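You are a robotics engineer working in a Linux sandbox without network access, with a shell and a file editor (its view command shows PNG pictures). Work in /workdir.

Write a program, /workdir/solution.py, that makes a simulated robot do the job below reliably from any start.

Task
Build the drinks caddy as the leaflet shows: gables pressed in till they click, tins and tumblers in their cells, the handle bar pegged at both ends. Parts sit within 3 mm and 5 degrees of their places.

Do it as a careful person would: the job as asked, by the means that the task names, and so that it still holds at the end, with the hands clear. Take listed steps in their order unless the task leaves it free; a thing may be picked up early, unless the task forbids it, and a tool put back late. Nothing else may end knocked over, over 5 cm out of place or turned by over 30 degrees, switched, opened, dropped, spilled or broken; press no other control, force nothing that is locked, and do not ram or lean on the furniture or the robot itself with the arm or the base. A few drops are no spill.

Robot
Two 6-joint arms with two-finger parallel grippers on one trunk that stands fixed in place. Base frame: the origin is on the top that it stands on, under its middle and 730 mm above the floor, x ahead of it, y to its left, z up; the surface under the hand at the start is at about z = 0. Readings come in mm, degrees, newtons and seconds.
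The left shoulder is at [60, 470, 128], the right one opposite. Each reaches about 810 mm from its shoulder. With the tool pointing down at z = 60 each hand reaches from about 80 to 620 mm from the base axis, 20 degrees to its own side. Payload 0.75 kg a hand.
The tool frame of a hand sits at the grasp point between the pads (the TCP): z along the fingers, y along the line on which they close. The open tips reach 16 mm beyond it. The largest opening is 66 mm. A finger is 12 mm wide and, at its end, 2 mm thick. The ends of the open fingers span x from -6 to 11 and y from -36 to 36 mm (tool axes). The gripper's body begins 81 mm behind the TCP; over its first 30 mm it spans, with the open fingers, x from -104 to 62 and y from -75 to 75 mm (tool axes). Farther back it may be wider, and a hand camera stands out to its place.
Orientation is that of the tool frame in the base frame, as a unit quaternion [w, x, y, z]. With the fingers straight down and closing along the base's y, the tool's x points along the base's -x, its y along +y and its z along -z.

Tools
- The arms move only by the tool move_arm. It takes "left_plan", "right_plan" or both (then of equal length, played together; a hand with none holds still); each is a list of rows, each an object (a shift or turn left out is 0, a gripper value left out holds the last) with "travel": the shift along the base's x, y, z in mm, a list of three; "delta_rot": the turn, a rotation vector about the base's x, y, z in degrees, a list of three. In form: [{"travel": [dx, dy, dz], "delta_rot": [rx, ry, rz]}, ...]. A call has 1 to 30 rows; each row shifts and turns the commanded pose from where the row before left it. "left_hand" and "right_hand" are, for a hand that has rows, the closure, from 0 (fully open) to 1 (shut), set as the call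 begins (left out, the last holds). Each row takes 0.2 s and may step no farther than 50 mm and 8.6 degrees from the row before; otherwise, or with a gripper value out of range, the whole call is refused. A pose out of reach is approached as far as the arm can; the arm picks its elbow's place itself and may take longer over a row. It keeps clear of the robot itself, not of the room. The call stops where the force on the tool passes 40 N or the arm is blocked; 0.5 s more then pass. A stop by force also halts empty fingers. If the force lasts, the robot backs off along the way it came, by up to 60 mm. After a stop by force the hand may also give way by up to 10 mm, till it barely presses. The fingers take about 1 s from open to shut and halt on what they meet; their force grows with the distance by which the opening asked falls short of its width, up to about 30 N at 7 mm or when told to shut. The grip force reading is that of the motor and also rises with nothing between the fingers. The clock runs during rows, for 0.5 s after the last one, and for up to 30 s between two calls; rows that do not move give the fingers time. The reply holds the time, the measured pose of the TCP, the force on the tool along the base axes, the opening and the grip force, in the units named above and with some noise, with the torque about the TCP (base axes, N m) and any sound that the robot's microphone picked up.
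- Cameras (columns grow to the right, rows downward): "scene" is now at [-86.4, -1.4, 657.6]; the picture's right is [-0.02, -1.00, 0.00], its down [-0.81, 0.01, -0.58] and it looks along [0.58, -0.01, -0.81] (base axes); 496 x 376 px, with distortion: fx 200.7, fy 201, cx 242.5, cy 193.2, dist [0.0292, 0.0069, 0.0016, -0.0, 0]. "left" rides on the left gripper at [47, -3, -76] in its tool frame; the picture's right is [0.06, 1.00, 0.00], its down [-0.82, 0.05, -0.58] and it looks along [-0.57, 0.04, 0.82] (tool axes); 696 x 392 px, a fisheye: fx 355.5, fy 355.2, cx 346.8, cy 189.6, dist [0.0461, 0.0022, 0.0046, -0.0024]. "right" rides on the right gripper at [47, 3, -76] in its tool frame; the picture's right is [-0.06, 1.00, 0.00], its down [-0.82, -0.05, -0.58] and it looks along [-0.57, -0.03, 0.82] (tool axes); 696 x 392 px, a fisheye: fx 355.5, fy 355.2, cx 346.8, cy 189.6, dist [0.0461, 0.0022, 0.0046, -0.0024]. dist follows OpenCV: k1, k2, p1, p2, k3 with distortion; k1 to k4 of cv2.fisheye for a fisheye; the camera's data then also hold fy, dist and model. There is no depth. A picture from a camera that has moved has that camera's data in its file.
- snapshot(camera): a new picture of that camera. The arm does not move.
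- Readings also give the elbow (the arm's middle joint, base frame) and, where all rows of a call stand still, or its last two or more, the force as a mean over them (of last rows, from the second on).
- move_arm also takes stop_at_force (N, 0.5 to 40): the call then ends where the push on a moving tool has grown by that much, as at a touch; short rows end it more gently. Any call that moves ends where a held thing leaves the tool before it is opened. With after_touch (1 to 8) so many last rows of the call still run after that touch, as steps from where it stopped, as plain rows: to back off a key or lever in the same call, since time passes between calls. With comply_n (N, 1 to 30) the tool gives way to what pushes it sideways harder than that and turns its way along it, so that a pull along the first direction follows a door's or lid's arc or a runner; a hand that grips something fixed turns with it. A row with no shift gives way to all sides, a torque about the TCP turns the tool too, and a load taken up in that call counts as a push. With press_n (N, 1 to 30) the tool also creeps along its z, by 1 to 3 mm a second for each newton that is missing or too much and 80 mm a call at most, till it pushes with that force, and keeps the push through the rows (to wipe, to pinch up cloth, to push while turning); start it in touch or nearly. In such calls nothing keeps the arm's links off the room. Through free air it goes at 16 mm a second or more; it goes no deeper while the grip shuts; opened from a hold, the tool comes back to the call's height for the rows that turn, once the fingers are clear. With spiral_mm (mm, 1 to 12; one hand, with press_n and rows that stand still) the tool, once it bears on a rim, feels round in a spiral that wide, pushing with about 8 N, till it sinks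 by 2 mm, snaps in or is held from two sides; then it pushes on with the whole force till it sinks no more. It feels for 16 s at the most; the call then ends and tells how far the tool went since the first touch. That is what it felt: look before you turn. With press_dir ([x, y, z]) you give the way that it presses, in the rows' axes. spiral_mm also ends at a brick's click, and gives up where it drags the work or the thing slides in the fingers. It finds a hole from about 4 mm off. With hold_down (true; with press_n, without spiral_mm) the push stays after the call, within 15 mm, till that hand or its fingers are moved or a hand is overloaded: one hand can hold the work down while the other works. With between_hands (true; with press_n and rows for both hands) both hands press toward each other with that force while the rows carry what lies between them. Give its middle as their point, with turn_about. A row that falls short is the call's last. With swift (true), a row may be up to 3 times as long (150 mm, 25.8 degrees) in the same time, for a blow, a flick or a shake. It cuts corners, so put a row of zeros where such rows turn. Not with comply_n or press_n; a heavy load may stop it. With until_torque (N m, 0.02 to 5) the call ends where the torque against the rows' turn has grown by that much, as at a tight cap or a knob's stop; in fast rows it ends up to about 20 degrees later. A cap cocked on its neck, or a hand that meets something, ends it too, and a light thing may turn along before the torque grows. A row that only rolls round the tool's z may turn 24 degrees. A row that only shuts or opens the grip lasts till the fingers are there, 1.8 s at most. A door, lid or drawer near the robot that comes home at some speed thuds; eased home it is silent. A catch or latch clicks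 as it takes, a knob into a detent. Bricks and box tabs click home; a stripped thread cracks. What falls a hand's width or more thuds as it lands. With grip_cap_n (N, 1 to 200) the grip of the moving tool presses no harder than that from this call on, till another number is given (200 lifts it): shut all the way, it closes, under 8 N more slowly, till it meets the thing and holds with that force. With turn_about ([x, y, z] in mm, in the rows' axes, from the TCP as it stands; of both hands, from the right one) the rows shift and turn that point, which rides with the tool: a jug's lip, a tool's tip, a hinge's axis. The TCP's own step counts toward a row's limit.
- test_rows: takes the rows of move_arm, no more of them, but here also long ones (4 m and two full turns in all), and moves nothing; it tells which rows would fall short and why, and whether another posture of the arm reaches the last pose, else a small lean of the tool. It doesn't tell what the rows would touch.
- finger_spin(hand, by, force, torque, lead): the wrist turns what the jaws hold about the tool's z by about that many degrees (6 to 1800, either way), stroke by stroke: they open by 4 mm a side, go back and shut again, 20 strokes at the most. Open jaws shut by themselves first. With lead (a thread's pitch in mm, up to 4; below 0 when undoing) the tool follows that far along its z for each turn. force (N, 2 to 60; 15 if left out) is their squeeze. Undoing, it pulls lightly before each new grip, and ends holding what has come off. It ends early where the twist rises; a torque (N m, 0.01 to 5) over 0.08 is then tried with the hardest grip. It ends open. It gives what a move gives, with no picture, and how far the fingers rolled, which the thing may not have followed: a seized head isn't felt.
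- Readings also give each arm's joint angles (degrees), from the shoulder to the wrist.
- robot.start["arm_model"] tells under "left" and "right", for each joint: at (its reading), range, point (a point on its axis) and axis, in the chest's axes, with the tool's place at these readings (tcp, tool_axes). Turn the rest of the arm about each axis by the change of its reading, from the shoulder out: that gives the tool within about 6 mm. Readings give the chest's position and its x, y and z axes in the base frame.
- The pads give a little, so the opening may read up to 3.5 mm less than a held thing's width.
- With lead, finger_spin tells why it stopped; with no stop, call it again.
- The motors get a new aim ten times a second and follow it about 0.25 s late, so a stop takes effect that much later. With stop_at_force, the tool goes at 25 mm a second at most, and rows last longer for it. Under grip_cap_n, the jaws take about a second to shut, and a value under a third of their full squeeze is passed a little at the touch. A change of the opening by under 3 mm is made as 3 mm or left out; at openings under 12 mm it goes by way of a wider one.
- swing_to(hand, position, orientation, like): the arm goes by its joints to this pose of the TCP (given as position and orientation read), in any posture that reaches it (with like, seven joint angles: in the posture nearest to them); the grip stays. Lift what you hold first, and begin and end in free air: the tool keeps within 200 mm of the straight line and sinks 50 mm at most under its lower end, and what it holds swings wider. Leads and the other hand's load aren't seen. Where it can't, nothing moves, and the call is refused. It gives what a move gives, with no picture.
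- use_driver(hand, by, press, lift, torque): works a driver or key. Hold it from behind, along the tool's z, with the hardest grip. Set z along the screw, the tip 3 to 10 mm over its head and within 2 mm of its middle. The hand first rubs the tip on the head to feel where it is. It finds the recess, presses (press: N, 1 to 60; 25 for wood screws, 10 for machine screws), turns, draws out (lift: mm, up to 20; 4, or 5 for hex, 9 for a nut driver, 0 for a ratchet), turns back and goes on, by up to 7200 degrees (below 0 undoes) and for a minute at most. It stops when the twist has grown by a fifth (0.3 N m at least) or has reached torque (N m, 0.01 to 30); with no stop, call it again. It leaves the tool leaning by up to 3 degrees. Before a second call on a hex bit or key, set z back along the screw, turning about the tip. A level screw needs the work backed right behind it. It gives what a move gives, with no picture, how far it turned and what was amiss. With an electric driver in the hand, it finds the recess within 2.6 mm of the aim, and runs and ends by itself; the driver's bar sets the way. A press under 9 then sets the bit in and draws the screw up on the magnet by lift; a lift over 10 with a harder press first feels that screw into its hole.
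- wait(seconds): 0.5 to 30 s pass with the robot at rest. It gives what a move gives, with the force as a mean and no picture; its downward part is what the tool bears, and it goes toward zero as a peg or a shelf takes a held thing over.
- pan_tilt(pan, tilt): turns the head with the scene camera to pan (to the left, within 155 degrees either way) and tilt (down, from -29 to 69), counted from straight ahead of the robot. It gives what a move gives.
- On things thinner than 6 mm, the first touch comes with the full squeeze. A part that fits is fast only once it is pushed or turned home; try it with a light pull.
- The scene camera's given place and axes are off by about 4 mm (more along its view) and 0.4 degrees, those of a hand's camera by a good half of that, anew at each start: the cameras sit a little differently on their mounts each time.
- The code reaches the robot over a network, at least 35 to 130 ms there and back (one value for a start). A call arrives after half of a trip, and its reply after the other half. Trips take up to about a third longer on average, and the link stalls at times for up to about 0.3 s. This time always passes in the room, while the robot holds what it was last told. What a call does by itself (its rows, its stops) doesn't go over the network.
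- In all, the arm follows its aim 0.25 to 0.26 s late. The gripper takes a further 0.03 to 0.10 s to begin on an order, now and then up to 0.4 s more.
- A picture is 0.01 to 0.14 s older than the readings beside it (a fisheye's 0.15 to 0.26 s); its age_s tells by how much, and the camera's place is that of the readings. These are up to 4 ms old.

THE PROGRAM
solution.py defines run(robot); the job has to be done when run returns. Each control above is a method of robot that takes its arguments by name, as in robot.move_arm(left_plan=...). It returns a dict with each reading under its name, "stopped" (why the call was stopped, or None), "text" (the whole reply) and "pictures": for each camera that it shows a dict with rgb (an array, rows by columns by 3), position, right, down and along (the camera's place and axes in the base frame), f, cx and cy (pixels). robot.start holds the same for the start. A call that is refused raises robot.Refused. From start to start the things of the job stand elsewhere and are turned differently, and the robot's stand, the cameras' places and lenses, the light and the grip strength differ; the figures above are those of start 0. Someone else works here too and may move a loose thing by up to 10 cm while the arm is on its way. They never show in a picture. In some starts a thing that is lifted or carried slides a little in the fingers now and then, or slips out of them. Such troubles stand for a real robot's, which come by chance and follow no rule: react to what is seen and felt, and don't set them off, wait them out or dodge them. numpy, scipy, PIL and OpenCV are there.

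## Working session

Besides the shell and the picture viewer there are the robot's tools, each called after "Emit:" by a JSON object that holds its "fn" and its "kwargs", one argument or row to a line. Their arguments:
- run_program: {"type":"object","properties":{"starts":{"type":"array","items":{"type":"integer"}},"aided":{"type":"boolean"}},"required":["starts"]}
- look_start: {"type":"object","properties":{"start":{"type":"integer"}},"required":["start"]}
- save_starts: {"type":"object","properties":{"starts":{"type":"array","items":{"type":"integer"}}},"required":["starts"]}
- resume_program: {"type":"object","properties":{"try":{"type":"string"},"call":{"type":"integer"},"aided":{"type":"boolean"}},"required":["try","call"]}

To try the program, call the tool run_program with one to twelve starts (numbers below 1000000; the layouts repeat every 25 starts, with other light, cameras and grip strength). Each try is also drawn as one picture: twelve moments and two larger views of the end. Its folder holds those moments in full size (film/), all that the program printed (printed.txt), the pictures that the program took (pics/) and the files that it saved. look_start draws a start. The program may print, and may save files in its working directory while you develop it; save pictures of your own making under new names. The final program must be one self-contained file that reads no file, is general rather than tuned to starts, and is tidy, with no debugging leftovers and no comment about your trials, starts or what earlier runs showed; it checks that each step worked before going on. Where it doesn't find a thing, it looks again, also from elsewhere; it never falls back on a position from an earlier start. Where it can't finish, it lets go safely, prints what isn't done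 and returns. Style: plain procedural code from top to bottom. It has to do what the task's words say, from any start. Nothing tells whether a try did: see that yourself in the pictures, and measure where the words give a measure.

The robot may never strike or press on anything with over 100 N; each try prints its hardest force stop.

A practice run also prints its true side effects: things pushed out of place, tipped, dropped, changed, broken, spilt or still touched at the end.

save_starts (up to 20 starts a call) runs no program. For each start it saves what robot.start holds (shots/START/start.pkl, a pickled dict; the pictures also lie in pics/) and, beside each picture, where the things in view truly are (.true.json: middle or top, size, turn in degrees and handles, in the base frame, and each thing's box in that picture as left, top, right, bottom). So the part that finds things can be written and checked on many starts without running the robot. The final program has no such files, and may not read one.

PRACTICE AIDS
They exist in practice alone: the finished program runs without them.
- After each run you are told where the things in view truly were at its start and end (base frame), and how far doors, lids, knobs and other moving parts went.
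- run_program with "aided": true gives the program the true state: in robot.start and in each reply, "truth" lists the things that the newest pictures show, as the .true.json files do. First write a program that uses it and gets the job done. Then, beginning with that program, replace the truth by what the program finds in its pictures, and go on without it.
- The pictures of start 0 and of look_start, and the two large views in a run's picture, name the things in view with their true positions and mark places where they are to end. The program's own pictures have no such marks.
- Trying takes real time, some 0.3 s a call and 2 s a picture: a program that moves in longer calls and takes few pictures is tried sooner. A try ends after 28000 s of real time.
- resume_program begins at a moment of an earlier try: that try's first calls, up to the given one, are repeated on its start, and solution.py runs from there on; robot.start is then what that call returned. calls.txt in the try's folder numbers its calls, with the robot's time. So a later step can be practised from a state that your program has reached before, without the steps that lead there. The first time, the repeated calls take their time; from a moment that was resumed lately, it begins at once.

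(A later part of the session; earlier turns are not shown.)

```bash
cd /workdir && cat src/d_motion.py
```

```text
# ---------------------------------------------------------------- moving
#
# Each joint rests somewhere in a band round its command: it trails by its friction and hangs by its
# share of the weight. The commands lead by that much, and a Kalman filter learns the amounts:
# sag (6), friction (6) and the error of the book-kept command (6).

SAG = np.array([0.0, 1.25, 0.25, 0.0, 0.17, 0.0])
FRICTION = np.array([0.12, 1.15, 0.4, 0.08, 0.2, 0.12])
LAG_SPREAD = np.r_[0.1, 0.3, 0.2, 0.2, 0.2, 0.1, 0.2 * FRICTION, 3, 3, 6, 0.5, 0.5, 0.5]
SCATTER = np.array([0.55, 0.55, 0.55, 0.12, 0.12, 0.12])
COMPLIANCE = np.array([0.24, 0.26, 0.2, 0.8, 0.55, 1.0])
FULL_OPENING = 66.0


def new_arm(hand, reading):
    q = read_joints(hand, reading)
    arm = Record(hand=hand, q=q, lag=np.r_[SAG, FRICTION, np.zeros(6)], lag_cov=np.diag(LAG_SPREAD ** 2),
                 base=np.eye(4), offsets=np.zeros(6), mount=np.eye(4),
                 camera=inverse(forward(hand, q)) @ given_pose(reading["pictures"][hand]),
                 opening=reading[hand + "_grip_width"], force=np.zeros(3), holds=None, grip=None)
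    lose_command(arm)
    return arm


def tool(arm, q=None):
    """Where the tool truly is, or would be at other joint readings."""
    return arm.base @ forward(arm.hand, (arm.q if q is None else q) + arm.offsets)


def postures(arm, poses):
    """The joint readings for true poses."""
    return solve_joints(arm.hand, inverse(arm.base) @ poses) - arm.offsets


def joints_for(arm, T, spare=0.0):
    """The joint readings for a pose; None unless it lies within reach with that many degrees to spare."""
    q = postures(arm, T)
    return q if spare_of(q) > spare else None


def arm_bodies(arm):
    joints = chain(arm.hand, arm.q)[1]
    links = [link_body(joints[0] * [1, 1, 0], joints[0], 75), link_body(joints[0], joints[2], 50),
             link_body(joints[2], joints[3], 50)]
    return gripper_bodies(tool(arm), arm.opening) + links


def carry(arm):
    if arm.holds:
        arm.holds.T = tool(arm) @ inverse(arm.grip)


def take_reading(job, reading):
    for arm in job.arms.values():
        arm.q = read_joints(arm.hand, reading)
        arm.opening = reading[arm.hand + "_grip_width"]
        arm.force = np.array(reading[arm.hand + "_force"])
        carry(arm)
    return reading


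def weight_shares(q):
    """How each joint's sag and friction compare with those at a middling reach."""
    lever = (0.55 * math.sin(math.radians(q[1] + 11)) + 0.45 * math.sin(math.radians(q[1] + q[2]))) / 0.75
    return np.array([1, lever, 1, 1, 1, 1]), np.array([1, 0.4 + 0.6 * abs(lever), 1, 1, 1, 1])


def command_for(arm, q, side):
    """The command under which the joints come to rest at q, when they get there from that side."""
    hanging, rubbing = weight_shares(q)
    return moved(forward(arm.hand, q + side * rubbing * arm.lag[6:12] - hanging * arm.lag[:6]), -arm.lag[12:])


def learn_lag(arm, sliding, distance):
    """Updates the lag model from the joints that were sliding when the arm came to rest."""
    aimed = solve_joints(arm.hand, moved(arm.command, arm.lag[12:]))
    if spare_of(aimed) < -5:
        return
    hanging, rubbing = weight_shares(arm.q)
    to_joints = np.linalg.inv(jacobian(arm.hand, arm.q))
    arm.lag_cov[12:, 12:] += np.diag((0.35 + min(distance, 300) / 90) * SCATTER) ** 2
    H = np.hstack([np.diag(hanging), -np.diag(rubbing * arm.side), to_joints])
    miss = wrap(arm.q - aimed) - H[:, :12] @ arm.lag[:12]
    noise = to_joints * SCATTER ** 2 @ to_joints.T + np.diag(np.where(sliding, 0.03, FRICTION) ** 2)
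    gain = arm.lag_cov @ H.T @ np.linalg.inv(H @ arm.lag_cov @ H.T + noise)
    arm.lag = arm.lag + gain @ miss
    arm.lag[6:12] = arm.lag[6:12].clip(0.4 * FRICTION, 2 * FRICTION)
    arm.lag_cov = arm.lag_cov - gain @ H @ arm.lag_cov


def send(job, arm, commands, still=0, **options):
    """Plays a list of commanded poses; returns the last reading."""
    rows, last = [], arm.command
    for command in commands:
        step = gap(last, command)
        count = int(max(norm(step[:3]) / 49, norm(step[3:]) / 8.5)) + 1
        rows += [step / count] * count
        last = command
    rows += [np.zeros(6)] * still
    for batch in np.array_split(rows, math.ceil(len(rows) / 30)):
        plan = [{"travel": row[:3].tolist(), "delta_rot": row[3:].tolist()} for row in batch]
        reading = take_reading(job, job.robot.move_arm(**{arm.hand + "_plan": plan}, **options))
        for row in batch:
            arm.command = moved(arm.command, row)
        if reading["stopped"] or "press_n" in options:
            lose_command(arm)
            break
    return reading


def lose_command(arm):
    """Where the command is not known, it is taken to be the one that holds the arm where it is."""
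    arm.side = np.zeros(6)
    arm.lag[12:] = arm.lag_cov[12:, :] = arm.lag_cov[:, 12:] = 0
    arm.lag_cov[12:, 12:] = np.diag(LAG_SPREAD[12:]) ** 2
    arm.command = command_for(arm, arm.q, arm.side)


def eased(size):
    """The shares of a way at which rows end, easing in and out; at full speed it would take size rows."""
    count = math.ceil(size) + (2 if size > 1 else 0)
    speeds = np.minimum(1, np.minimum(np.arange(1, count + 1) / 2, np.arange(count, 0, -1) ** 2 / 6))
    return np.cumsum(speeds) / speeds.sum()


def line(arm, A, B, pace):
    """Joint angles, a row apart, on the straight way from A to B."""
    step = gap(A, B)
    size = max(norm(step[:3]) / pace, norm(step[3:]) / min(7.5, pace / 3), 0.1)
    path = [joints_for(arm, moved(A, step * share)) for share in eased(size)]
    if any(q is None for q in path):
        raise Trouble(f"a pose is out of the {arm.hand} arm's reach")
    return path


def sweep(hand, a, b, pace):
    """Joint angles, a row apart, on the even way from one posture to another."""
    spots = np.array([forward(hand, a + (b - a) * share)[:3, 3] for share in np.linspace(0, 1, 5)])
    length = np.linalg.norm(np.diff(spots, axis=0), axis=1).sum()
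    turned = max(np.abs(b - a).max(), norm(gap(forward(hand, a), forward(hand, b))[3:]))
    return [a + (b - a) * share for share in eased(max(length / pace, turned / 7.5, 0.1))]


def follow(job, arm, path, still=1, free=True, **options):
    """Leads the arm through joint angles. With free, it touches nothing and the lag is learnt."""
    commands, before, start = [], arm.q, arm.q
    for q in path:
        arm.side = (arm.side + (q - before) / (0.03 + 0.1 * FRICTION)).clip(-1, 1)
        commands.append(command_for(arm, q, arm.side))
        before = q
    reading = send(job, arm, commands, still, **options)
    if free and still and not reading["stopped"]:
        learn_lag(arm, (arm.q - start) * arm.side > 0.1, 7 * np.abs(arm.q - start).max())
    return reading


def go(job, arm, target, pace=30, **options):
    return follow(job, arm, line(arm, tool(arm), target, pace), **options)


def bear_on(job, arm, force):
    """Pushes on what the tool touches, leading each joint by as much as it gives under that force."""
    give = COMPLIANCE * (np.degrees(jacobian(arm.hand, arm.q)[:3]).T @ force / 1000)
    start, end = solve_joints(arm.hand, np.array([arm.command, command_for(arm, arm.q + give, arm.side)]))
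    return send(job, arm, [forward(arm.hand, start + (end - start) * share) for share in np.linspace(0.15, 1, 7)], still=3)


def closure(arm, width):
    return {arm.hand + "_hand": min(1.0, max(0.0, 1 - width / FULL_OPENING))}


def set_opening(job, arm, width, **options):
    return send(job, arm, [], 1, **closure(arm, width), **options)


# ---------------------------------------------------------------- keeping clear

POST = make_shape("dark", [round_piece((60, 0), (60, 30), sides=8), box(-130, 40, -40, 40, 30, 560)], 0)
PALM_POINTS = np.vstack([PALM.marks[PALM.marks[:, 2] > -150],
                         list(itertools.product((-18, 0, 18), range(-64, 65, 16), [-68]))])
LINK_SPOTS = np.linspace(0, 1, 7)[:, None]
WALL_WAYS = np.array([[1, 0], [0, 1], [0, -1]])
CELL, CORNER = 10.0, np.array([-250.0, -900.0])


def hand_points(opening, held=None, grip=None):
    """Points on a hand, and on what it holds, in the tool's frame."""
    points = [apply(finger.T, finger.shape.marks) for finger in gripper_bodies(np.eye(4), opening)[:2]] + [PALM_POINTS]
    if held:
        points.append(apply(inverse(grip), held.shape.marks[::3]))
    return np.vstack(points)


def obstacles(job, arm, but=()):
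    return ([body for body in job.bodies if body.T is not None and body is not arm.holds and not among(body, but)]
            + arm_bodies(job.arms[OTHER[arm.hand]]) + [new_body("post", np.eye(4), POST)])


def room_for(job, points, radii, bodies, enough):
    """The least distance, up to enough, from some balls to the table, walls, strange things and those bodies."""
    cells = ((points[:, :2] - CORNER) / CELL).round().astype(int).clip(0, np.array(job.heights.shape) - 1)
    room = min(enough, (points[:, 2] - radii - job.heights[cells[:, 0], cells[:, 1]]).min(),
               ((job.walls - points[:, :2] @ WALL_WAYS.T).min(1) - radii).min())
    for body in bodies:
        corners = apply(body.T, body.shape.corners)
        slack = (radii + enough)[:, None]
        near = np.flatnonzero(((points > corners.min(0) - slack) & (points < corners.max(0) + slack)).all(1))
        if len(near):
            wary = 12 if body.shape.colour == "dark" else 0
            depth = depth_in(body.shape, apply(inverse(body.T), points[near]))
            room = min(room, (depth - radii[near]).min() - wary)
    return room


def clearance(job, arm, path, points, bodies, enough=30.0, margins=0.0):
    """The least room, beyond any margins, that an arm has on a path, with those points in its tool's frame."""
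    balls = []
    for q in path:
        T, joints, _ = chain(arm.hand, q + arm.offsets)
        bend = joints[0] + rz(q[0]) @ ry(q[1]) @ (ELBOW[2] * UP)
        balls.append(np.vstack([apply(T, points), joints[2] + LINK_SPOTS * (joints[3] - joints[2]), apply(T, [0, 0, -160]), bend]))
    balls = apply(arm.base, balls)
    radii = np.r_[np.zeros(len(points)), np.full(len(LINK_SPOTS) + 1, 42.0), 25] + np.broadcast_to(margins, len(path))[:, None]
    gripper = balls[:, :len(points)] - SHOULDER[arm.hand]
    own_base = np.maximum(np.hypot(gripper[..., 0], gripper[..., 1]) - 80, gripper[..., 2] - 50) - radii[:, :len(points)]
    return min(own_base.min(), room_for(job, balls.reshape(-1, 3), radii.ravel(), bodies, enough))


def raised(arm, q, level):
    """The posture with the tool lifted to a level, and drawn in if it has to be."""
    T = tool(arm, q)
    inward = unit((SHOULDER[arm.hand] - T[:3, 3]) * [1, 1, 0])
    for pull in range(0, 200, 25):
        lifted = joints_for(arm, shifted(T, max(0, level - T[2, 3]) * UP + pull * inward), 3)
        if lifted is not None and np.abs(lifted - q).max() < 90:
            return lifted
    return q


def route(job, arm, goal, margin):
    """Joint angles, a row apart, on a free way to a posture."""
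    hand, start, bodies = arm.hand, arm.q, obstacles(job, arm)
    points = hand_points(arm.opening, arm.holds, arm.grip)
    at_ends = [min(margin, clearance(job, arm, [q], points, bodies)) for q in (start, goal)]
    levels = (0, 150, 190, 230, 270, 310, 360)
    random = np.random.default_rng(2)
    plans = [[raised(arm, start, level), raised(arm, goal, level)] for level in levels]
    for _ in range(40):
        middle = ((start + goal) / 2 + random.normal(size=6) * [20, 15, 15, 10, 10, 30]).clip(JOINT_LOW + 8, JOINT_HIGH - 8)
        plans.append([raised(arm, q, random.choice(levels[1:])) for q in (start, middle, goal)])
    for wanted, plan in itertools.product((margin, margin / 3), plans):
        stops = [start] + plan + [goal]
        legs = [(a, b) for a, b in zip(stops, stops[1:]) if np.abs(b - a).max() > 0.01] or [(start, goal)]
        path = [start] + [q for a, b in legs for q in sweep(hand, a, b, 18)]
        spots = np.array([forward(hand, q)[:3, 3] for q in path])
        needs = [room - 1 + 0.3 * np.maximum(0, np.linalg.norm(spots - spots[end], axis=1) - 70)
                 for room, end in zip(at_ends, (0, -1))]
        if clearance(job, arm, path, points, bodies, 1, np.minimum(wanted, np.minimum(*needs))) >= 0:
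            return [q for a, b in legs for q in sweep(hand, a, b, 34 if arm.holds else 44)]
    raise Trouble(f"the {hand} arm finds no free way")


def travel(job, arm, target, **options):
    """Takes the tool to a pose by a free way."""
    goal = joints_for(arm, target)
    if goal is None:
        raise Trouble(f"a pose is out of the {arm.hand} arm's reach")
    if follow(job, arm, route(job, arm, goal, job.margin), **options)["stopped"]:
        raise Trouble(f"the {arm.hand} arm was stopped on its way")


def park(job, arm):
    """Takes an arm out of the way, and out of the head camera's view of the work."""
    side = np.sign(SHOULDER[arm.hand][1])
    home = pose([290, side * 420, 330], rz(-side * 10) @ ry(-15) @ DOWN)
    if norm(gap(tool(arm), home)[:3]) > 30:
        travel(job, arm, home)
```

```bash
cd /workdir && cat src/e_looking.py src/f_finding.py src/k_job.py
```

```text
# ---------------------------------------------------------------- looking

def placed_bodies(job):
    return [body for body in job.bodies if body.T is not None]


def group_of(job, base):
    """A body with all that stands on or in it."""
    return [base] + [body for body in job.bodies if body.base is base]


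def camera_pose(arm, q=None):
    return tool(arm, q) @ arm.camera @ arm.mount


def look(job, camera):
    """Takes a picture, balanced so that the table has its usual colour."""
    picture = job.robot.snapshot(camera=camera)["pictures"][camera]
    screens = []
    if camera == "scene":
        T = job.head_error @ given_pose(picture)
    else:
        arm = job.arms[camera]
        arm.q = solve_joints(camera, given_pose(picture) @ inverse(arm.camera))
        T = camera_pose(arm)
        carry(arm)
    for arm in job.arms.values():
        parts = arm_bodies(arm)
        screens += parts[:2] if arm.hand == camera else parts
    view = new_view(camera, picture, T, screens)
    gains = table_gains(view, placed_bodies(job))
    if gains is not None:
        job.gains[camera].append(gains)
    if job.gains[camera]:
        view.rgb *= np.median(job.gains[camera][-9:], axis=0)
    return view


def viewpoint(arm, target, azimuth, dip, distance):
    """The tool's pose from which its camera sees a point between the open fingers."""
    R = rz(azimuth) @ ry(dip - 65) @ DOWN
    eye = target - distance * R @ ry(-25) @ UP
    return pose(eye - R @ arm.camera[:3, 3], R)


def viewpoints(job, arm, target, dips, distances, azimuths=range(0, 360, 20)):
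    """The viewpoints that an arm reaches."""
    found = []
    for azimuth, dip, distance in itertools.product(azimuths, dips, distances):
        T = viewpoint(arm, target, azimuth, dip, distance)
        q = joints_for(arm, T, 8)
        if q is not None:
            found.append(Record(T=T, q=q, azimuth=azimuth, dip=dip, distance=distance))
    return found


def first_free(job, arm, choices, cost):
    """The cheapest of some viewpoints at which the arm has room."""
    points, bodies = hand_points(FULL_OPENING), obstacles(job, arm)
    for choice in sorted(choices, key=cost):
        if clearance(job, arm, [choice.q], points, bodies) >= job.margin:
            return choice
    return None


def look_from(job, arm, T):
    travel(job, arm, T, **closure(arm, FULL_OPENING))
    return look(job, arm.hand)


def effort(arm, q):
    return np.abs(q - arm.q).max()


# ---------------------------------------------------------------- calibrating
#
# The motors read each joint with a constant error, and each arm's base and camera sit a little off
# their given places. All this follows from pictures of the caddy's floor and of the fingertips, taken
# in very different postures.

CALIBRATION_SPREAD = np.array([[1.2, 0.6, 0.6, 2.5, 2, 2.5], [3, 3, 2, 0.3, 0.3, 0.01], [1.5, 1.5, 1.5, 0.2, 0.2, 0.2]])


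def new_sight(arm, q, T, error, result, slack):
    """A measured camera pose with what turns a miss against it into standard deviations."""
    cov = np.linalg.inv(result.information) * np.outer(error.spread, error.spread) + np.diag(slack) ** 2
    return Record(hand=arm.hand, q=q, T=T, whiten=np.linalg.inv(np.linalg.cholesky(cov)))


def sight_fingertips(arm, view):
    """Measures the hand camera's pose against its fingertips; None if they do not show well."""
    tips = finger_bodies(tool(arm), arm.opening, FINGERTIPS)
    bare = Record(**dict(vars(view), screens=[]))
    error = freedom([3, 3, 3, 0.6, 0.6, 0.6], views=[bare], frame=tool(arm))
    result = fit([bare], tips, tips, [error], (20, 5, 3))
    if min(support(result, tip) for tip in tips) < 0.3:
        return None
    return new_sight(arm, None, inverse(tool(arm)) @ bare.T, error, result, [0.4, 0.25, 0.4, 0.15, 0.15, 0.15])


def sight_floor(job, arm, view, rough):
    """Measures the hand camera's pose against the floor; None if the floor does not show well."""
    floor = job.floor
    if rough:
        reach = np.array([170, 170, 0])
        found = hunt([view], [new_body("floor", pose(12 * UP))], floor.T[:3, 3] - reach, floor.T[:3, 3] + reach)
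        if not found:
            return None
        seen = min((found[0][0] @ pose(12 * UP, rz(half)) for half in (0, 180)), key=lambda T: norm(gap(T, floor.T)[3:]))
        if norm(gap(seen, floor.T)[3:]) < 12:
            view.T = floor.T @ inverse(seen) @ view.T
            for screen in view.screens:
                screen.T = floor.T @ inverse(seen) @ screen.T
    error = freedom([8, 8, 8, 3, 3, 3], views=[view], frame=floor.T)
    result = fit([view], [floor], placed_bodies(job), [error], (20, 8, 3, 3))
    if support(result, floor) < 0.55:
        return None
    return new_sight(arm, arm.q, inverse(floor.T) @ view.T, error, result, [0.2, 0.2, 0.2, 0.05, 0.05, 0.05])


def solve_calibration(job, sights):
    start = job.floor.T

    def residuals(x):
        for arm, (offsets, base, mount) in zip(job.arms.values(), x[:36].reshape(2, 3, 6) * CALIBRATION_SPREAD):
            shoulder = pose(SHOULDER[arm.hand])
            arm.offsets, arm.base, arm.mount = offsets, shoulder @ twist(base) @ inverse(shoulder), twist(mount)
        job.floor.T = start @ pose([10 * x[36], 10 * x[37], 0], rz(3 * x[38]))
        rows = [x]
        for sight in sights:
            arm = job.arms[sight.hand]
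            seen = arm.camera @ arm.mount if sight.q is None else inverse(job.floor.T) @ camera_pose(arm, sight.q)
            rows.append(sight.whiten @ gap(np.eye(4), seen @ inverse(sight.T)))
        return np.concatenate(rows)

    job.calibration = least_squares(residuals, np.r_[job.calibration[:36], 0, 0, 0], loss="soft_l1", f_scale=3,
                                    ftol=1e-4, max_nfev=12).x
    residuals(job.calibration)


def calibrate(job):
    sights = []
    for arm in job.arms.values():
        choices = viewpoints(job, arm, job.floor.T[:3, 3], (35, 50, 65, 80), (240, 300, 360))
        visited, taken = [], 0
        while taken < 7 and len(visited) < 12:
            def cost(choice):
                if not visited:
                    return effort(arm, choice.q) + 3 * abs(choice.dip - 60)
                novelty = min(norm((choice.q - q) * [2, 1, 1, 1, 1, 0.5]) for q in visited)
                return 0.25 * effort(arm, choice.q) - novelty
            choice = first_free(job, arm, choices, cost)
            if choice is None:
                break
            visited.append(choice.q)
            travel(job, arm, choice.T, still=2)
            view = look(job, arm.hand)
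            tips = sight_fingertips(arm, view) if taken < 2 else None
            sight = sight_floor(job, arm, view, rough=taken < 3)
            if sight:
                sights += [sight, tips] if tips else [sight]
                taken += 1
                solve_calibration(job, sights)
        if taken < 4:
            raise Trouble(f"the {arm.hand} camera does not see the caddy's floor")
        park(job, arm)


# ---------------------------------------------------------------- finding things

SEARCHED = (([60, -560], [680, 760]), ([60, -280], [680, 760]))


def map_room(job, views):
    """Finds the table's far edges, and how high any strange things on it may be."""
    ground = np.stack(np.meshgrid(*map(np.arange, job.heights.shape), [0], indexing="ij"), -1)[:, :, 0] * CELL
    ground[..., :2] += CORNER
    column = ground[:, :, None] + np.arange(0, 330, 15)[:, None] * UP
    bare, odd = np.zeros((2,) + column.shape[:3], bool)
    for view in views:
        hidden = ndimage.binary_dilation(screened(view, placed_bodies(job)), iterations=5)
        table = likeness(cv2.GaussianBlur(view.rgb, (0, 0), 1), "table") > 0.35
        pixels = project(view, column)
        shown = in_picture(view, pixels, 2) & ((column - view.T[:3, 3]) @ view.T[:3, 2] > 150)
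        bare |= shown & (sample(np.float32(table), pixels) > 0.5)
        odd |= shown & (sample(np.float32(~table & ~hidden), pixels) > 0.5)
    top = ground[ndimage.binary_opening(bare[..., 0], iterations=2)]
    job.walls = np.sort(top[:, :2] @ WALL_WAYS.T, axis=0)[-12]
    strange = ndimage.binary_opening(odd[..., 0] & ~bare[..., 0], iterations=2)
    inside = (ground[..., 0] > 0) & (ground[..., :2] @ WALL_WAYS.T < job.walls - 20).all(-1)
    heights = np.minimum(15 * np.cumprod(~bare, axis=2).sum(2), 50 + 1.5 * CELL * ndimage.distance_transform_edt(strange))
    job.heights = ndimage.grey_dilation(heights * (strange & inside), size=3)


def rest_pose(body):
    return pose(-body.shape.low[2] * UP)


def put_group(job, body, T):
    """Sets a body to a pose; what it carries goes with it."""
    for part in group_of(job, body)[1:]:
        part.T = T @ (part.seat if part.T is None else inverse(body.T) @ part.T)
    body.T = T


def candidates(job, body, views, low, high, count=1):
    """Poses and merits at which a loose thing, standing as it should, may be."""
    group = group_of(job, body)
    parts = [new_body(part.kind, rest_pose(body) @ (np.eye(4) if part is body else part.seat), TELLING.get(part.kind))
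             for part in sorted(group, key=lambda part: part.shape.colour == "wood")]
    heights = apply(parts[0].T, parts[0].shape.corners)[:, 2]
    known = [other for other in placed_bodies(job) if not among(other, group)]
    found = hunt(views, parts, [*low[:2], heights.min()], [*high[:2], heights.max()], known, count=count)
    return [(T @ rest_pose(body), merit) for T, merit in found]


def mirrors_table(view, T):
    """Whether the side of a tumbler at that pose has the table's colour, as polished steel has."""
    side = T[:3, 3] + 20 * unit((view.T[:3, 3] - T[:3, 3]) * [1, 1, 0]) + np.arange(0, 50, 8)[:, None] * UP
    return likeness(sample(view.rgb, project(view, side)), "table").mean() > 0.5


def find_in_scene(job, body, view, low, high):
    """Looks for a loose thing in the head camera's picture; tells whether it was found."""
    for T, merit in candidates(job, body, [view], low, high, count=8 if body.kind == "tumbler" else 1):
        if merit > (0.19 if body.shape.colour == "wood" else 0.37) and (body.kind != "tumbler" or mirrors_table(view, T)):
            put_group(job, body, T)
            return True
    return False


def scene_view(job, pan, tilt=58):
    take_reading(job, job.robot.pan_tilt(pan=pan, tilt=tilt))
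    take_reading(job, job.robot.wait(seconds=0.5))
    return look(job, "scene")


def survey(job):
    """Finds all but the pegs with the head camera, and maps the room."""
    for arm in job.arms.values():
        park(job, arm)
    views = [scene_view(job, pan) for pan in (40, -40, 0)][::-1]
    for body in job.bodies:
        if body.base is None and body.kind != "peg":
            any(find_in_scene(job, body, view, *SEARCHED[body.kind in LIDS]) for view in views)
    map_room(job, views)


# ---------------------------------------------------------------- the job

def new_job(robot):
    job = Record(robot=robot, arms={hand: new_arm(hand, robot.start) for hand in HANDS}, bodies=[], margin=30.0,
                 gains={camera: [] for camera in HANDS + ("scene",)}, head_error=np.eye(4),
                 calibration=np.zeros(39), seats=dict(SEATS), heights=np.zeros((110, 180)), walls=np.array([700.0, 570, 900]))

    def add(kind, base=None, seat=None):
        job.bodies.append(Record(kind=kind, shape=SHAPES[kind], T=None, base=base, seat=seat, done=False))
        return job.bodies[-1]

    job.floor = add("floor")
    job.racks = [add("plate rack"), add("rail rack")]
    for kind, y in zip(("divider", "divider", "gable", "gable"), PLATE_SLOTS):
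        add(kind, job.racks[0], pose([0, y, 21]))
    for kind, y in zip(("middle rail", "side rail", "side rail"), RAIL_SLOTS):
        add(kind, job.racks[1], pose([0, y, 10]))
    for kind in ("bar", "orange tin", "lemon tin", "berry tin", "tumbler", "tumbler", "tumbler", "peg", "peg"):
        add(kind)
    return job
```

```bash
cd /workdir && cat src/g_planning.py src/h_handling.py
```

```text
# ---------------------------------------------------------------- choosing holds
#
# A grip is the tool's pose in a part's frame. Of each kind's sets of grips, the first is the one with
# which it is set in; the others serve to pick it up where it lies awkwardly, and to hand it over.

PAD = np.array([2.5, 0.0, 10.0])
TILTS = (0, 15, -15, 30, -30, 45, -45)
ALL_ROUND = range(-150, 181, 30)
ACROSS_Z = (rx(90), rx(90) @ rz(180))
ACROSS_X = (rx(90) @ rz(90), rx(90) @ rz(-90))


def grip_set(width, opening, spots, tilts, frames=(np.eye(3),)):
    """Grips that close along a frame's y and lean about it, with the middle of the pads on one of the spots."""
    choices = list(itertools.product(np.array(spots, float), tilts, frames))
    return Record(width=width, opening=opening,
                  grips=np.array([pose(spot, frame @ ry(tilt) @ DOWN) @ pose(-PAD) for spot, tilt, frame in choices]),
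                  costs=np.array([0.3 * min(60, abs(tilt - tilts[0])) + 0.4 * norm(np.abs(spot) - np.abs(spots[0]))
                                  for spot, tilt, _ in choices]))


def handling(entry, hover, step, *sets):
    """The way from a kind's seat to where it first meets the caddy, how far before that it is measured,
    the turns that leave it the same, and its sets of grips."""
    return Record(way=unit(np.array(entry, float)), entry=norm(entry), hover=hover, sets=sets, round=step < 180,
                  turns=np.array([pose(R=rz(angle)) for angle in range(0, 360, step)]))


def face_spots(xs, zs):
    return [(side * x, 0, z) for z in zs for x in xs for side in ((1, -1) if x else (1,))]


def board_handling(entry, spots, edge_spots):
    return handling([0, 0, entry], 20, 180, grip_set(6, 24, spots, TILTS),
                    grip_set(50, 64, [(x, -5, 25) for x in edge_spots], (0, 20, -20), ACROSS_Z),
                    grip_set(6, 24, face_spots((14, 50), (17, 33)), ALL_ROUND))


def can_handling(height):
    return handling([0, 0, 50], 45, 15, grip_set(53, 66, face_spots([0], (height - 16, height - 9)), TILTS + (60, -60)),
                    grip_set(50, 66, face_spots([0], (18, 44, 70)), ALL_ROUND))


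HANDLING = {
    "divider": board_handling(11, face_spots((14, 30, 45), (22, 33)), (13, -13)),
    "gable": handling([0, 0, 11], 20, 180, grip_set(6, 24, face_spots([0], [90]), TILTS),
                      grip_set(42, 60, [(0, -5, 128)], (0, 20, -20), ACROSS_X),
                      grip_set(6, 24, face_spots((0, 20), (20, 60, 100)) + face_spots([52], [25]), ALL_ROUND)),
    "middle rail": board_handling(50, face_spots((0, 12, 52), [33]), (0, 55, -55)),
    "side rail": board_handling(50, face_spots((0, 12, 55), [33]), (0, 60, -60)),
    "orange tin": can_handling(88), "lemon tin": can_handling(88), "berry tin": can_handling(88),
    "tumbler": can_handling(84),
    "bar": handling([-228, 0, 0], 20, 180, grip_set(16, 36, [(-115, 0, 3)], (-35, -25, -45)),
                    grip_set(16, 36, face_spots((0, 60), [2]), TILTS), grip_set(16, 36, [(0, -2, 0)], TILTS, ACROSS_Z)),
    "peg": handling([0, 0, 30], 20, 15, grip_set(16, 28, face_spots([0], (17, 20)), TILTS + (60, -60, 75, -75)),
                    grip_set(52, 64, [(0, -2, 0), (0, -3.5, 0)], (0, 15, -15), ACROSS_Z),
                    grip_set(6, 16, face_spots([0], [-10]), ALL_ROUND), grip_set(16, 28, face_spots([0], [14]), ALL_ROUND)),
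}
SEATS = {
    "divider": [pose([x, 0, 0], rz(90)) for x in (-33, 33)],
    "gable": [pose([x, 0, 0], rz(90)) for x in (-99, 99)],
    "middle rail": [pose()],
    "side rail": [pose([0, y, 0]) for y in (-66, 66)],
    "orange tin": [pose([-66, 33, 0])], "lemon tin": [pose([0, 33, 0])], "berry tin": [pose([66, 33, 0])],
    "tumbler": [pose([x, -33, 0]) for x in (-66, 0, 66)],
    "bar": [pose([0, 0, HOLE_HEIGHT])],
    "peg": [pose([x, 0, HOLE_HEIGHT + 4]) for x in (-111, 111)],
}
CANS = ("orange tin", "lemon tin", "berry tin", "tumbler")
LEAST_ROOM = 1.0


def pick_poses(part, grips):
    """For each grip and turn: the tool's poses before the grasp, at it, and after the lift."""
    T = part.T @ HANDLING[part.kind].turns @ grips[:, None]
    return np.stack([T @ pose(-50 * UP), T, pose(45 * UP) @ T], 2)


def place_poses(kind, seat, grips):
    """For each grip and turn: the tool's poses from before the entry to the seat, and after letting go."""
    rules = HANDLING[kind]
    shorts = np.linspace(rules.entry + rules.hover, 0, 2 + int(rules.entry / 70))
    poses = [seat @ rules.turns @ pose(short * rules.way) @ grips[:, None] for short in shorts]
    return np.stack(poses + [poses[-1] @ pose(-35 * UP)], 2)


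def reach_costs(arm, poses):
    """The postures for rows of poses, and for each row a cost that grows near the joints' limits."""
    paths = postures(arm, poses)
    spare = spare_of(paths).min(-1)
    smooth = np.abs(np.diff(paths, axis=-2)).max((-1, -2), initial=0) < 45
    return paths, np.where((spare > 3) & smooth, 150 / np.maximum(spare, 1), np.inf)


def best_row(job, arm, poses, points, bodies):
    """The cost and the number of the row of poses that is easiest to reach and leaves most room."""
    paths, costs = reach_costs(arm, poses)
    best = (np.inf, 0)
    for row in np.argsort(costs):
        if costs[row] >= best[0]:
            break
        room = clearance(job, arm, paths[row], points, bodies, 10)
        if room > LEAST_ROOM:
            best = min(best, (costs[row] + 60 / room - 6, row))
    return best


def fixed_obstacles(job, but):
    return [body for body in placed_bodies(job) if not among(body, but)] + [new_body("post", np.eye(4), POST)]


def fits_round(part, grip, opening):
    return depth_in(part.shape, apply(grip, hand_points(opening))).min() > LEAST_ROOM


def place_cost(job, arm, part, seat, grip):
    """What it costs to set a part in with a grip, and how it is best turned in its seat."""
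    rules = HANDLING[part.kind]
    cost, row = best_row(job, arm, place_poses(part.kind, job.floor.T @ seat, grip[None])[0],
                         hand_points(rules.sets[0].width + 4), fixed_obstacles(job, [part]))
    return cost, rules.turns[row]


def plan_transfer(job, part, seat):
    """The best arm, grip and turn for taking a part and setting it into a seat; None if there is none."""
    rules, bodies = HANDLING[part.kind], fixed_obstacles(job, [part])
    hold = rules.sets[0]
    picks, places = pick_poses(part, hold.grips), place_poses(part.kind, job.floor.T @ seat, hold.grips)
    bounds = [(cost, arm.hand, number) for arm in job.arms.values() for number, cost in
              enumerate(hold.costs + reach_costs(arm, picks)[1].min(1) + reach_costs(arm, places)[1].min(1))]
    best = Record(cost=np.inf)
    for bound, hand, number in sorted(bounds):
        if bound >= best.cost:
            break
        arm, grip = job.arms[hand], hold.grips[number]
        if not fits_round(part, grip, hold.opening):
            continue
        cost, row = best_row(job, arm, picks[number], hand_points(hold.opening), bodies)
        if cost < np.inf:
            cost += hold.costs[number] + place_cost(job, arm, part, seat, grip)[0]
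        if cost < best.cost:
            best = Record(cost=cost, part=part, seat=seat, arm=arm, hold=hold, grip=grip, turn=rules.turns[row])
    return best if best.cost < np.inf else None


# ---------------------------------------------------------------- choosing where the caddy stands

OUTLINE = SHAPES["floor"].marks[SHAPES["floor"].marks[:, 2] < -11.9][::3]
FINE = 4.0


def flat_poses(spots):
    """Poses of the caddy from rows of x, y and heading."""
    T = np.tile(pose(12 * UP), spots.shape[:-1] + (1, 1))
    T[..., :2, 3] = spots[..., :2]
    T[..., :3, :3] = Rotation.from_rotvec(spots.reshape(-1, 3)[:, 2:] * UP, degrees=True).as_matrix().reshape(T[..., :3, :3].shape)
    return T


def free_table(job):
    """For each spot of the table: how far it is to the nearest thing other than the caddy."""
    taken = cv2.resize(np.uint8(job.heights > 0), None, fx=CELL / FINE, fy=CELL / FINE, interpolation=cv2.INTER_NEAREST)
    outlines = [apply(body.T, body.shape.corners) for body in fixed_obstacles(job, group_of(job, job.floor))]
    for corners in outlines + [round_piece((100, 0)) + shoulder for shoulder in SHOULDER.values()]:
        cv2.fillConvexPoly(taken, cv2.convexHull(np.int32(((corners[:, :2] - CORNER) / FINE).round()[:, ::-1])), 1)
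    return np.float32(ndimage.distance_transform_edt(1 - taken) * FINE)


def room_on_table(free, spots):
    T = flat_poses(spots)
    points = T[..., None, :2, 3] + OUTLINE[:, :2] @ np.swapaxes(T[..., :2, :2], -1, -2)
    return sample(free, (points.reshape(-1, len(OUTLINE), 2) - CORNER)[..., ::-1] / FINE).min(1).reshape(spots.shape[:-1])


def step_costs(job, part, seat, stands):
    """For each pose of the caddy: roughly what it would cost to set a part into its seat."""
    hold, costs = HANDLING[part.kind].sets[0], np.full(len(stands), 100.0)
    places = place_poses(part.kind, seat, hold.grips)[:, ::1 + 2 * HANDLING[part.kind].round, [0, -2]]
    for arm in job.arms.values():
        picks = hold.costs + reach_costs(arm, pick_poses(part, hold.grips))[1].min(1)
        for number in np.argsort(picks)[:min(12, np.isfinite(picks).sum())]:
            poses = stands[:, None, None] @ places[number]
            paths = postures(arm, poses)
            cost = 150 / np.maximum(spare_of(paths).min(-1) - 2, 0.1)
            cost[(poses[..., 0, 3] > 520).any(-1) | (np.hypot(poses[..., 0, 3] + 30, poses[..., 1, 3]) < 200).any(-1)] = np.inf
            costs = np.minimum(costs, picks[number] + cost.min(1))
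    return costs


def open_seats(job, kind):
    return [seat for seat in job.seats[kind] if not any(body.done and body.seat is seat for body in job.bodies)]


def loose_parts(job, kind):
    return [body for body in placed_bodies(job) if body.kind == kind and not body.done]


def pairings(job, kind, stands):
    """The ways to pair the loose parts of a kind with the open seats, and their costs for each pose of the caddy."""
    parts, seats = loose_parts(job, kind), open_seats(job, kind)
    costs = [[step_costs(job, part, seat, stands) ** 2 for seat in seats] for part in parts]
    orders = list(itertools.permutations(range(len(seats)), len(parts)))
    return ([[(part, seats[j]) for part, j in zip(parts, order)] for order in orders],
            np.array([sum((costs[i][j] for i, j in enumerate(order)), np.zeros(len(stands))) for order in orders]))


def work_costs(job, kinds, spots):
    """For each place of the caddy: how hard it would be to put in the loose parts of those kinds."""
    return sum(pairings(job, kind, flat_poses(spots))[1].min(0) for kind in kinds)


def next_transfer(job, kind):
    """The plan for the easiest part of a kind that leaves the others within reach; None if there is none."""
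    orders, costs = pairings(job, kind, job.floor.T[None])
    for number in np.argsort(costs[:, 0]):
        plans = [plan for part, seat in orders[number] if (plan := plan_transfer(job, part, seat))]
        if plans:
            return min(plans, key=lambda plan: plan.cost)
    return None


def spot_of(T):
    return np.r_[T[:2, 3], heading(T[:3, 0])]


def drag_route(free, start, goal, spots):
    """The places on the roomiest way, with one bend, along which the caddy can slide to a goal; None if there is none."""
    bends = np.vstack([(start + goal) / 2, spots[np.random.default_rng(3).permutation(len(spots))[:300]]])
    bends[:, 2] = bends[0, 2] + wrap(bends[:, 2] - bends[0, 2], 180)
    shares = np.linspace(0, 1, 9)[1:, None]
    ways = np.concatenate([start + (bends[:, None] - start) * shares, bends[:, None] + (goal - bends[:, None]) * shares], 1)
    room = room_on_table(free, ways).min(1)
    length = (np.linalg.norm((bends - start) * [1, 1, 2], axis=1) + np.linalg.norm((goal - bends) * [1, 1, 2], axis=1))
    best = np.argmax(np.minimum(room, 20) - length / 25 - 100 * (room < min(10, room_on_table(free, start[None])[0] - 1)))
    return ways[best] if room[best] >= min(10, room_on_table(free, start[None])[0] - 1) else None


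def better_stands(job):
    """Ways to slide the caddy to where the rest of the job is clearly easier, best first."""
    free, here = free_table(job), spot_of(job.floor.T)
    spots = np.array(list(itertools.product(range(170, 380, 15), range(-60, 260, 15), range(-90, 90, 10))), float)
    spots = np.vstack([here, spots[room_on_table(free, spots) > 16]])
    spots[:, 2] = here[2] + wrap(spots[:, 2] - here[2], 180)
    halves = (0,) if any(body.done and body.kind in CANS for body in job.bodies) else (0, 180)
    costs = np.min([work_costs(job, CANS, spots + [0, 0, half]) for half in halves], axis=0)
    costs += work_costs(job, [kind for kind in SEATS if kind not in CANS], spots)
    costs[1:] += 500 + 3 * np.linalg.norm((spots[1:] - here) * [1, 1, 2], axis=1)
    for number in np.argsort(costs)[:40]:
        if number == 0:
            return
        way = drag_route(free, here, spots[number], spots)
        if way is not None:
            yield way


# ---------------------------------------------------------------- measuring with the hand cameras

RESTING = np.array([1, 1, 0.3, 0.04, 0.04, 0.3])
PLAY = {"divider": [0.3, 0.3, 0.3, 1.2, 0.2, 0.2], "gable": [0.3, 0.3, 0.3, 1, 0.2, 0.2],
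        "middle rail": [0.3, 0.3, 0.3, 0.5, 0.2, 0.1], "side rail": [0.3, 0.3, 0.3, 0.5, 0.2, 0.1],
        "bar": [0.5, 0.3, 0.3, 1, 0.1, 0.1], "peg": [0.5, 0.5, 1, 1, 1, 0]}
CAN_PLAY, RACK_PLAY = [1, 1, 0.3, 0.2, 0.2, 0], [3, 0.5, 0.3, 1.5, 0.2, 0.4]


def group_freedoms(job, base, doubt):
    """How a thing on the table, and each part that it carries, may be off."""
    group = group_of(job, base)
    round_thing = base.kind in HANDLING and HANDLING[base.kind].round
    whole = freedom(np.maximum(doubt * RESTING, [0, 0, 1, 0.2, 0.2, 0]) * [1, 1, 1, 1, 1, not round_thing], group)
    return [whole] + [freedom(PLAY.get(part.kind, CAN_PLAY) if part.done else RACK_PLAY, [part]) for part in group[1:]]


def refine(job, base, views, doubt):
    """Fits a thing and what it carries to pictures."""
    grain = min(norm(base.T[:3, 3] - view.T[:3, 3]) / view.focus[0] for view in views)
    reach = int(min(24, max(6, 2.5 * doubt / grain)))
    return fit(views, group_of(job, base), placed_bodies(job), group_freedoms(job, base, doubt), (reach, 4, 3))


def hidden_share(eye, points, bodies):
    distances = np.linalg.norm(points - eye, axis=1)
    return (cast(bodies, eye, unit(points - eye))[0] < distances - 2).mean()


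def make_way(job, arm, poses):
    """Parks the other arm if it would be near this one at those poses."""
    other = job.arms[OTHER[arm.hand]]
    points = hand_points(FULL_OPENING, arm.holds, arm.grip)
    far = Record(heights=np.full((1, 1), -1e3), walls=np.full(3, 1e4))
    if not other.holds and clearance(far, arm, postures(arm, np.array(poses)), points, arm_bodies(other)) < 30:
        park(job, other)


def reach(job, arm, target, **options):
    """Takes the tool to a pose, with the other arm out of the way."""
    make_way(job, arm, [target])
    try:
        travel(job, arm, target, **options)
    except Trouble:
        park(job, job.arms[OTHER[arm.hand]])
        travel(job, arm, target, **options)


def inspect(job, arm, part, near):
    """A picture of a part from a slanting viewpoint that lies near a posture."""
    points = apply(part.T, part.shape.marks[::5])
    others = [body for body in placed_bodies(job) if body is not part]
    choices = viewpoints(job, arm, points.mean(0), (50, 65), (210, 250, 300))
    for choice in choices:
        choice.cost = 0.3 * np.abs(choice.q - near).max() + 0.1 * choice.distance
        if not HANDLING[part.kind].round:
            choice.cost += 40 * abs(abs(rz(choice.azimuth)[:, 0] @ part.T[:3, 1]) - 0.7)
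    choices = sorted(choices, key=lambda choice: choice.cost)[:30]
    choice = first_free(job, arm, choices, lambda c: c.cost + 60 * hidden_share((c.T @ arm.camera)[:3, 3], points, others))
    if choice is None:
        raise Trouble(f"there is no place from which to see the {part.kind}")
    reach(job, arm, choice.T, still=2, **closure(arm, FULL_OPENING))
    return look(job, arm.hand)


def post_watcher(job, arm, focus):
    """Brings the other hand's camera to where it sees a held part and its seat from the side."""
    watcher, part = job.arms[OTHER[arm.hand]], arm.holds
    points = apply(part.T, part.shape.marks[::3])
    others = [body for body in placed_bodies(job) if body is not part] + arm_bodies(arm)
    choices = viewpoints(job, watcher, focus, (20, 35, 50), (180, 220, 270, 330), range(0, 360, 15))
    for choice in choices:
        across = abs(rz(choice.azimuth)[:, 0] @ tool(arm)[:3, 1])
        choice.cost = 0.05 * effort(watcher, choice.q) + 0.15 * choice.distance + 50 * (1 - across) + 0.5 * abs(choice.dip - 35)
    choices = sorted(choices, key=lambda choice: choice.cost)[:80]
    choice = first_free(job, watcher, choices, lambda c: c.cost + 60 * hidden_share((c.T @ watcher.camera)[:3, 3], points, others))
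    if choice is None:
        raise Trouble(f"there is no place from which to watch the {part.kind}")
    if norm(gap(tool(watcher), choice.T)) > 8:
        travel(job, watcher, choice.T, still=2, **closure(watcher, FULL_OPENING))


def measure_hold(job, arm, doubt):
    """Measures the caddy and the held part against the hand that holds it, with both hand cameras."""
    part, views = arm.holds, [look(job, arm.hand), look(job, OTHER[arm.hand])]
    freedoms = group_freedoms(job, job.floor, doubt)
    freedoms.append(freedom([3, 3, 3, 0.5, 0.5, 0.5], views=views[1:], frame=job.floor.T))
    freedoms.append(freedom([doubt, 0.3, doubt, 0.7, doubt, 0.7], [part], frame=tool(arm)))
    result = fit(views, group_of(job, job.floor) + [part], placed_bodies(job), freedoms, (int(4 + 3 * doubt), 4, 3))
    arm.grip = inverse(part.T) @ tool(arm)
    return result


# ---------------------------------------------------------------- taking and setting in

def grasp(job, arm, part, hold, grip):
    """Goes the last stretch to a part and shuts the fingers on it."""
    set_opening(job, arm, hold.opening)
    target = part.T @ grip
    for back, pace in ((24, 12), (8, 8), (0, 4)):
        if go(job, arm, target @ pose(-back * UP), pace)["stopped"]:
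            raise Trouble(f"the fingers met something on their way to the {part.kind}")
    off = gap(np.eye(4), inverse(target) @ tool(arm))
    set_opening(job, arm, 0)
    if abs(arm.opening - (hold.width - 1.5)) > 3.5:
        raise Trouble(f"the fingers did not get the {part.kind}")
    arm.holds, arm.hold, arm.grip = part, hold, grip @ twist(off * [1, 0, 1, 0, 1, 0])
    part.base, part.done = None, False


def take(job, plan):
    arm, part = plan.arm, plan.part
    base = part.base or part
    refine(job, base, [inspect(job, arm, part, postures(arm, part.T @ plan.turn @ plan.grip))], 8)
    reach(job, arm, part.T @ plan.turn @ plan.grip @ pose(-50 * UP), still=2)
    refine(job, base, [look(job, arm.hand)], 2)
    part.T = part.T @ plan.turn
    grasp(job, arm, part, plan.hold, plan.grip)
    go(job, arm, shifted(tool(arm), 45 * UP), 10, free=False)


def seated_tool(job, arm, seat, short):
    """The tool's pose with the held part that far short of its seat."""
    return job.floor.T @ seat @ pose(short * HANDLING[arm.holds.kind].way) @ arm.grip


def short_of(job, part, seat):
    return apply(inverse(job.floor.T @ seat), part.T[:3, 3]) @ HANDLING[part.kind].way


def advance(job, arm, seat, short, pace, free=False):
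    """Leads the held part along its way; tells by how much it stays behind."""
    go(job, arm, seated_tool(job, arm, seat, short), pace, free=free)
    return short_of(job, arm.holds, seat) - short


def line_up(job, arm, seat):
    """Brings the held part to just before its seat."""
    rules = HANDLING[arm.holds.kind]
    reach(job, arm, seated_tool(job, arm, seat, rules.entry + rules.hover), still=2)
    post_watcher(job, arm, apply(job.floor.T @ seat, rules.entry * rules.way))
    measure_hold(job, arm, 4)
    advance(job, arm, seat, rules.entry + 8, 8, free=True)
    measure_hold(job, arm, 1.5)
    for beyond in (4.5, 2):
        advance(job, arm, seat, rules.entry + beyond, 3, free=True)


def feel_in(job, arm, seat, width, force=10):
    way = -(job.floor.T @ seat)[:3, :3] @ HANDLING[arm.holds.kind].way
    return send(job, arm, [], 5, press_n=force, spiral_mm=width, press_dir=way.tolist())


def let_go(job, arm):
    arm.holds = None
    set_opening(job, arm, arm.opening + 7)
    go(job, arm, tool(arm) @ pose(-35 * UP), 10, free=False)
```

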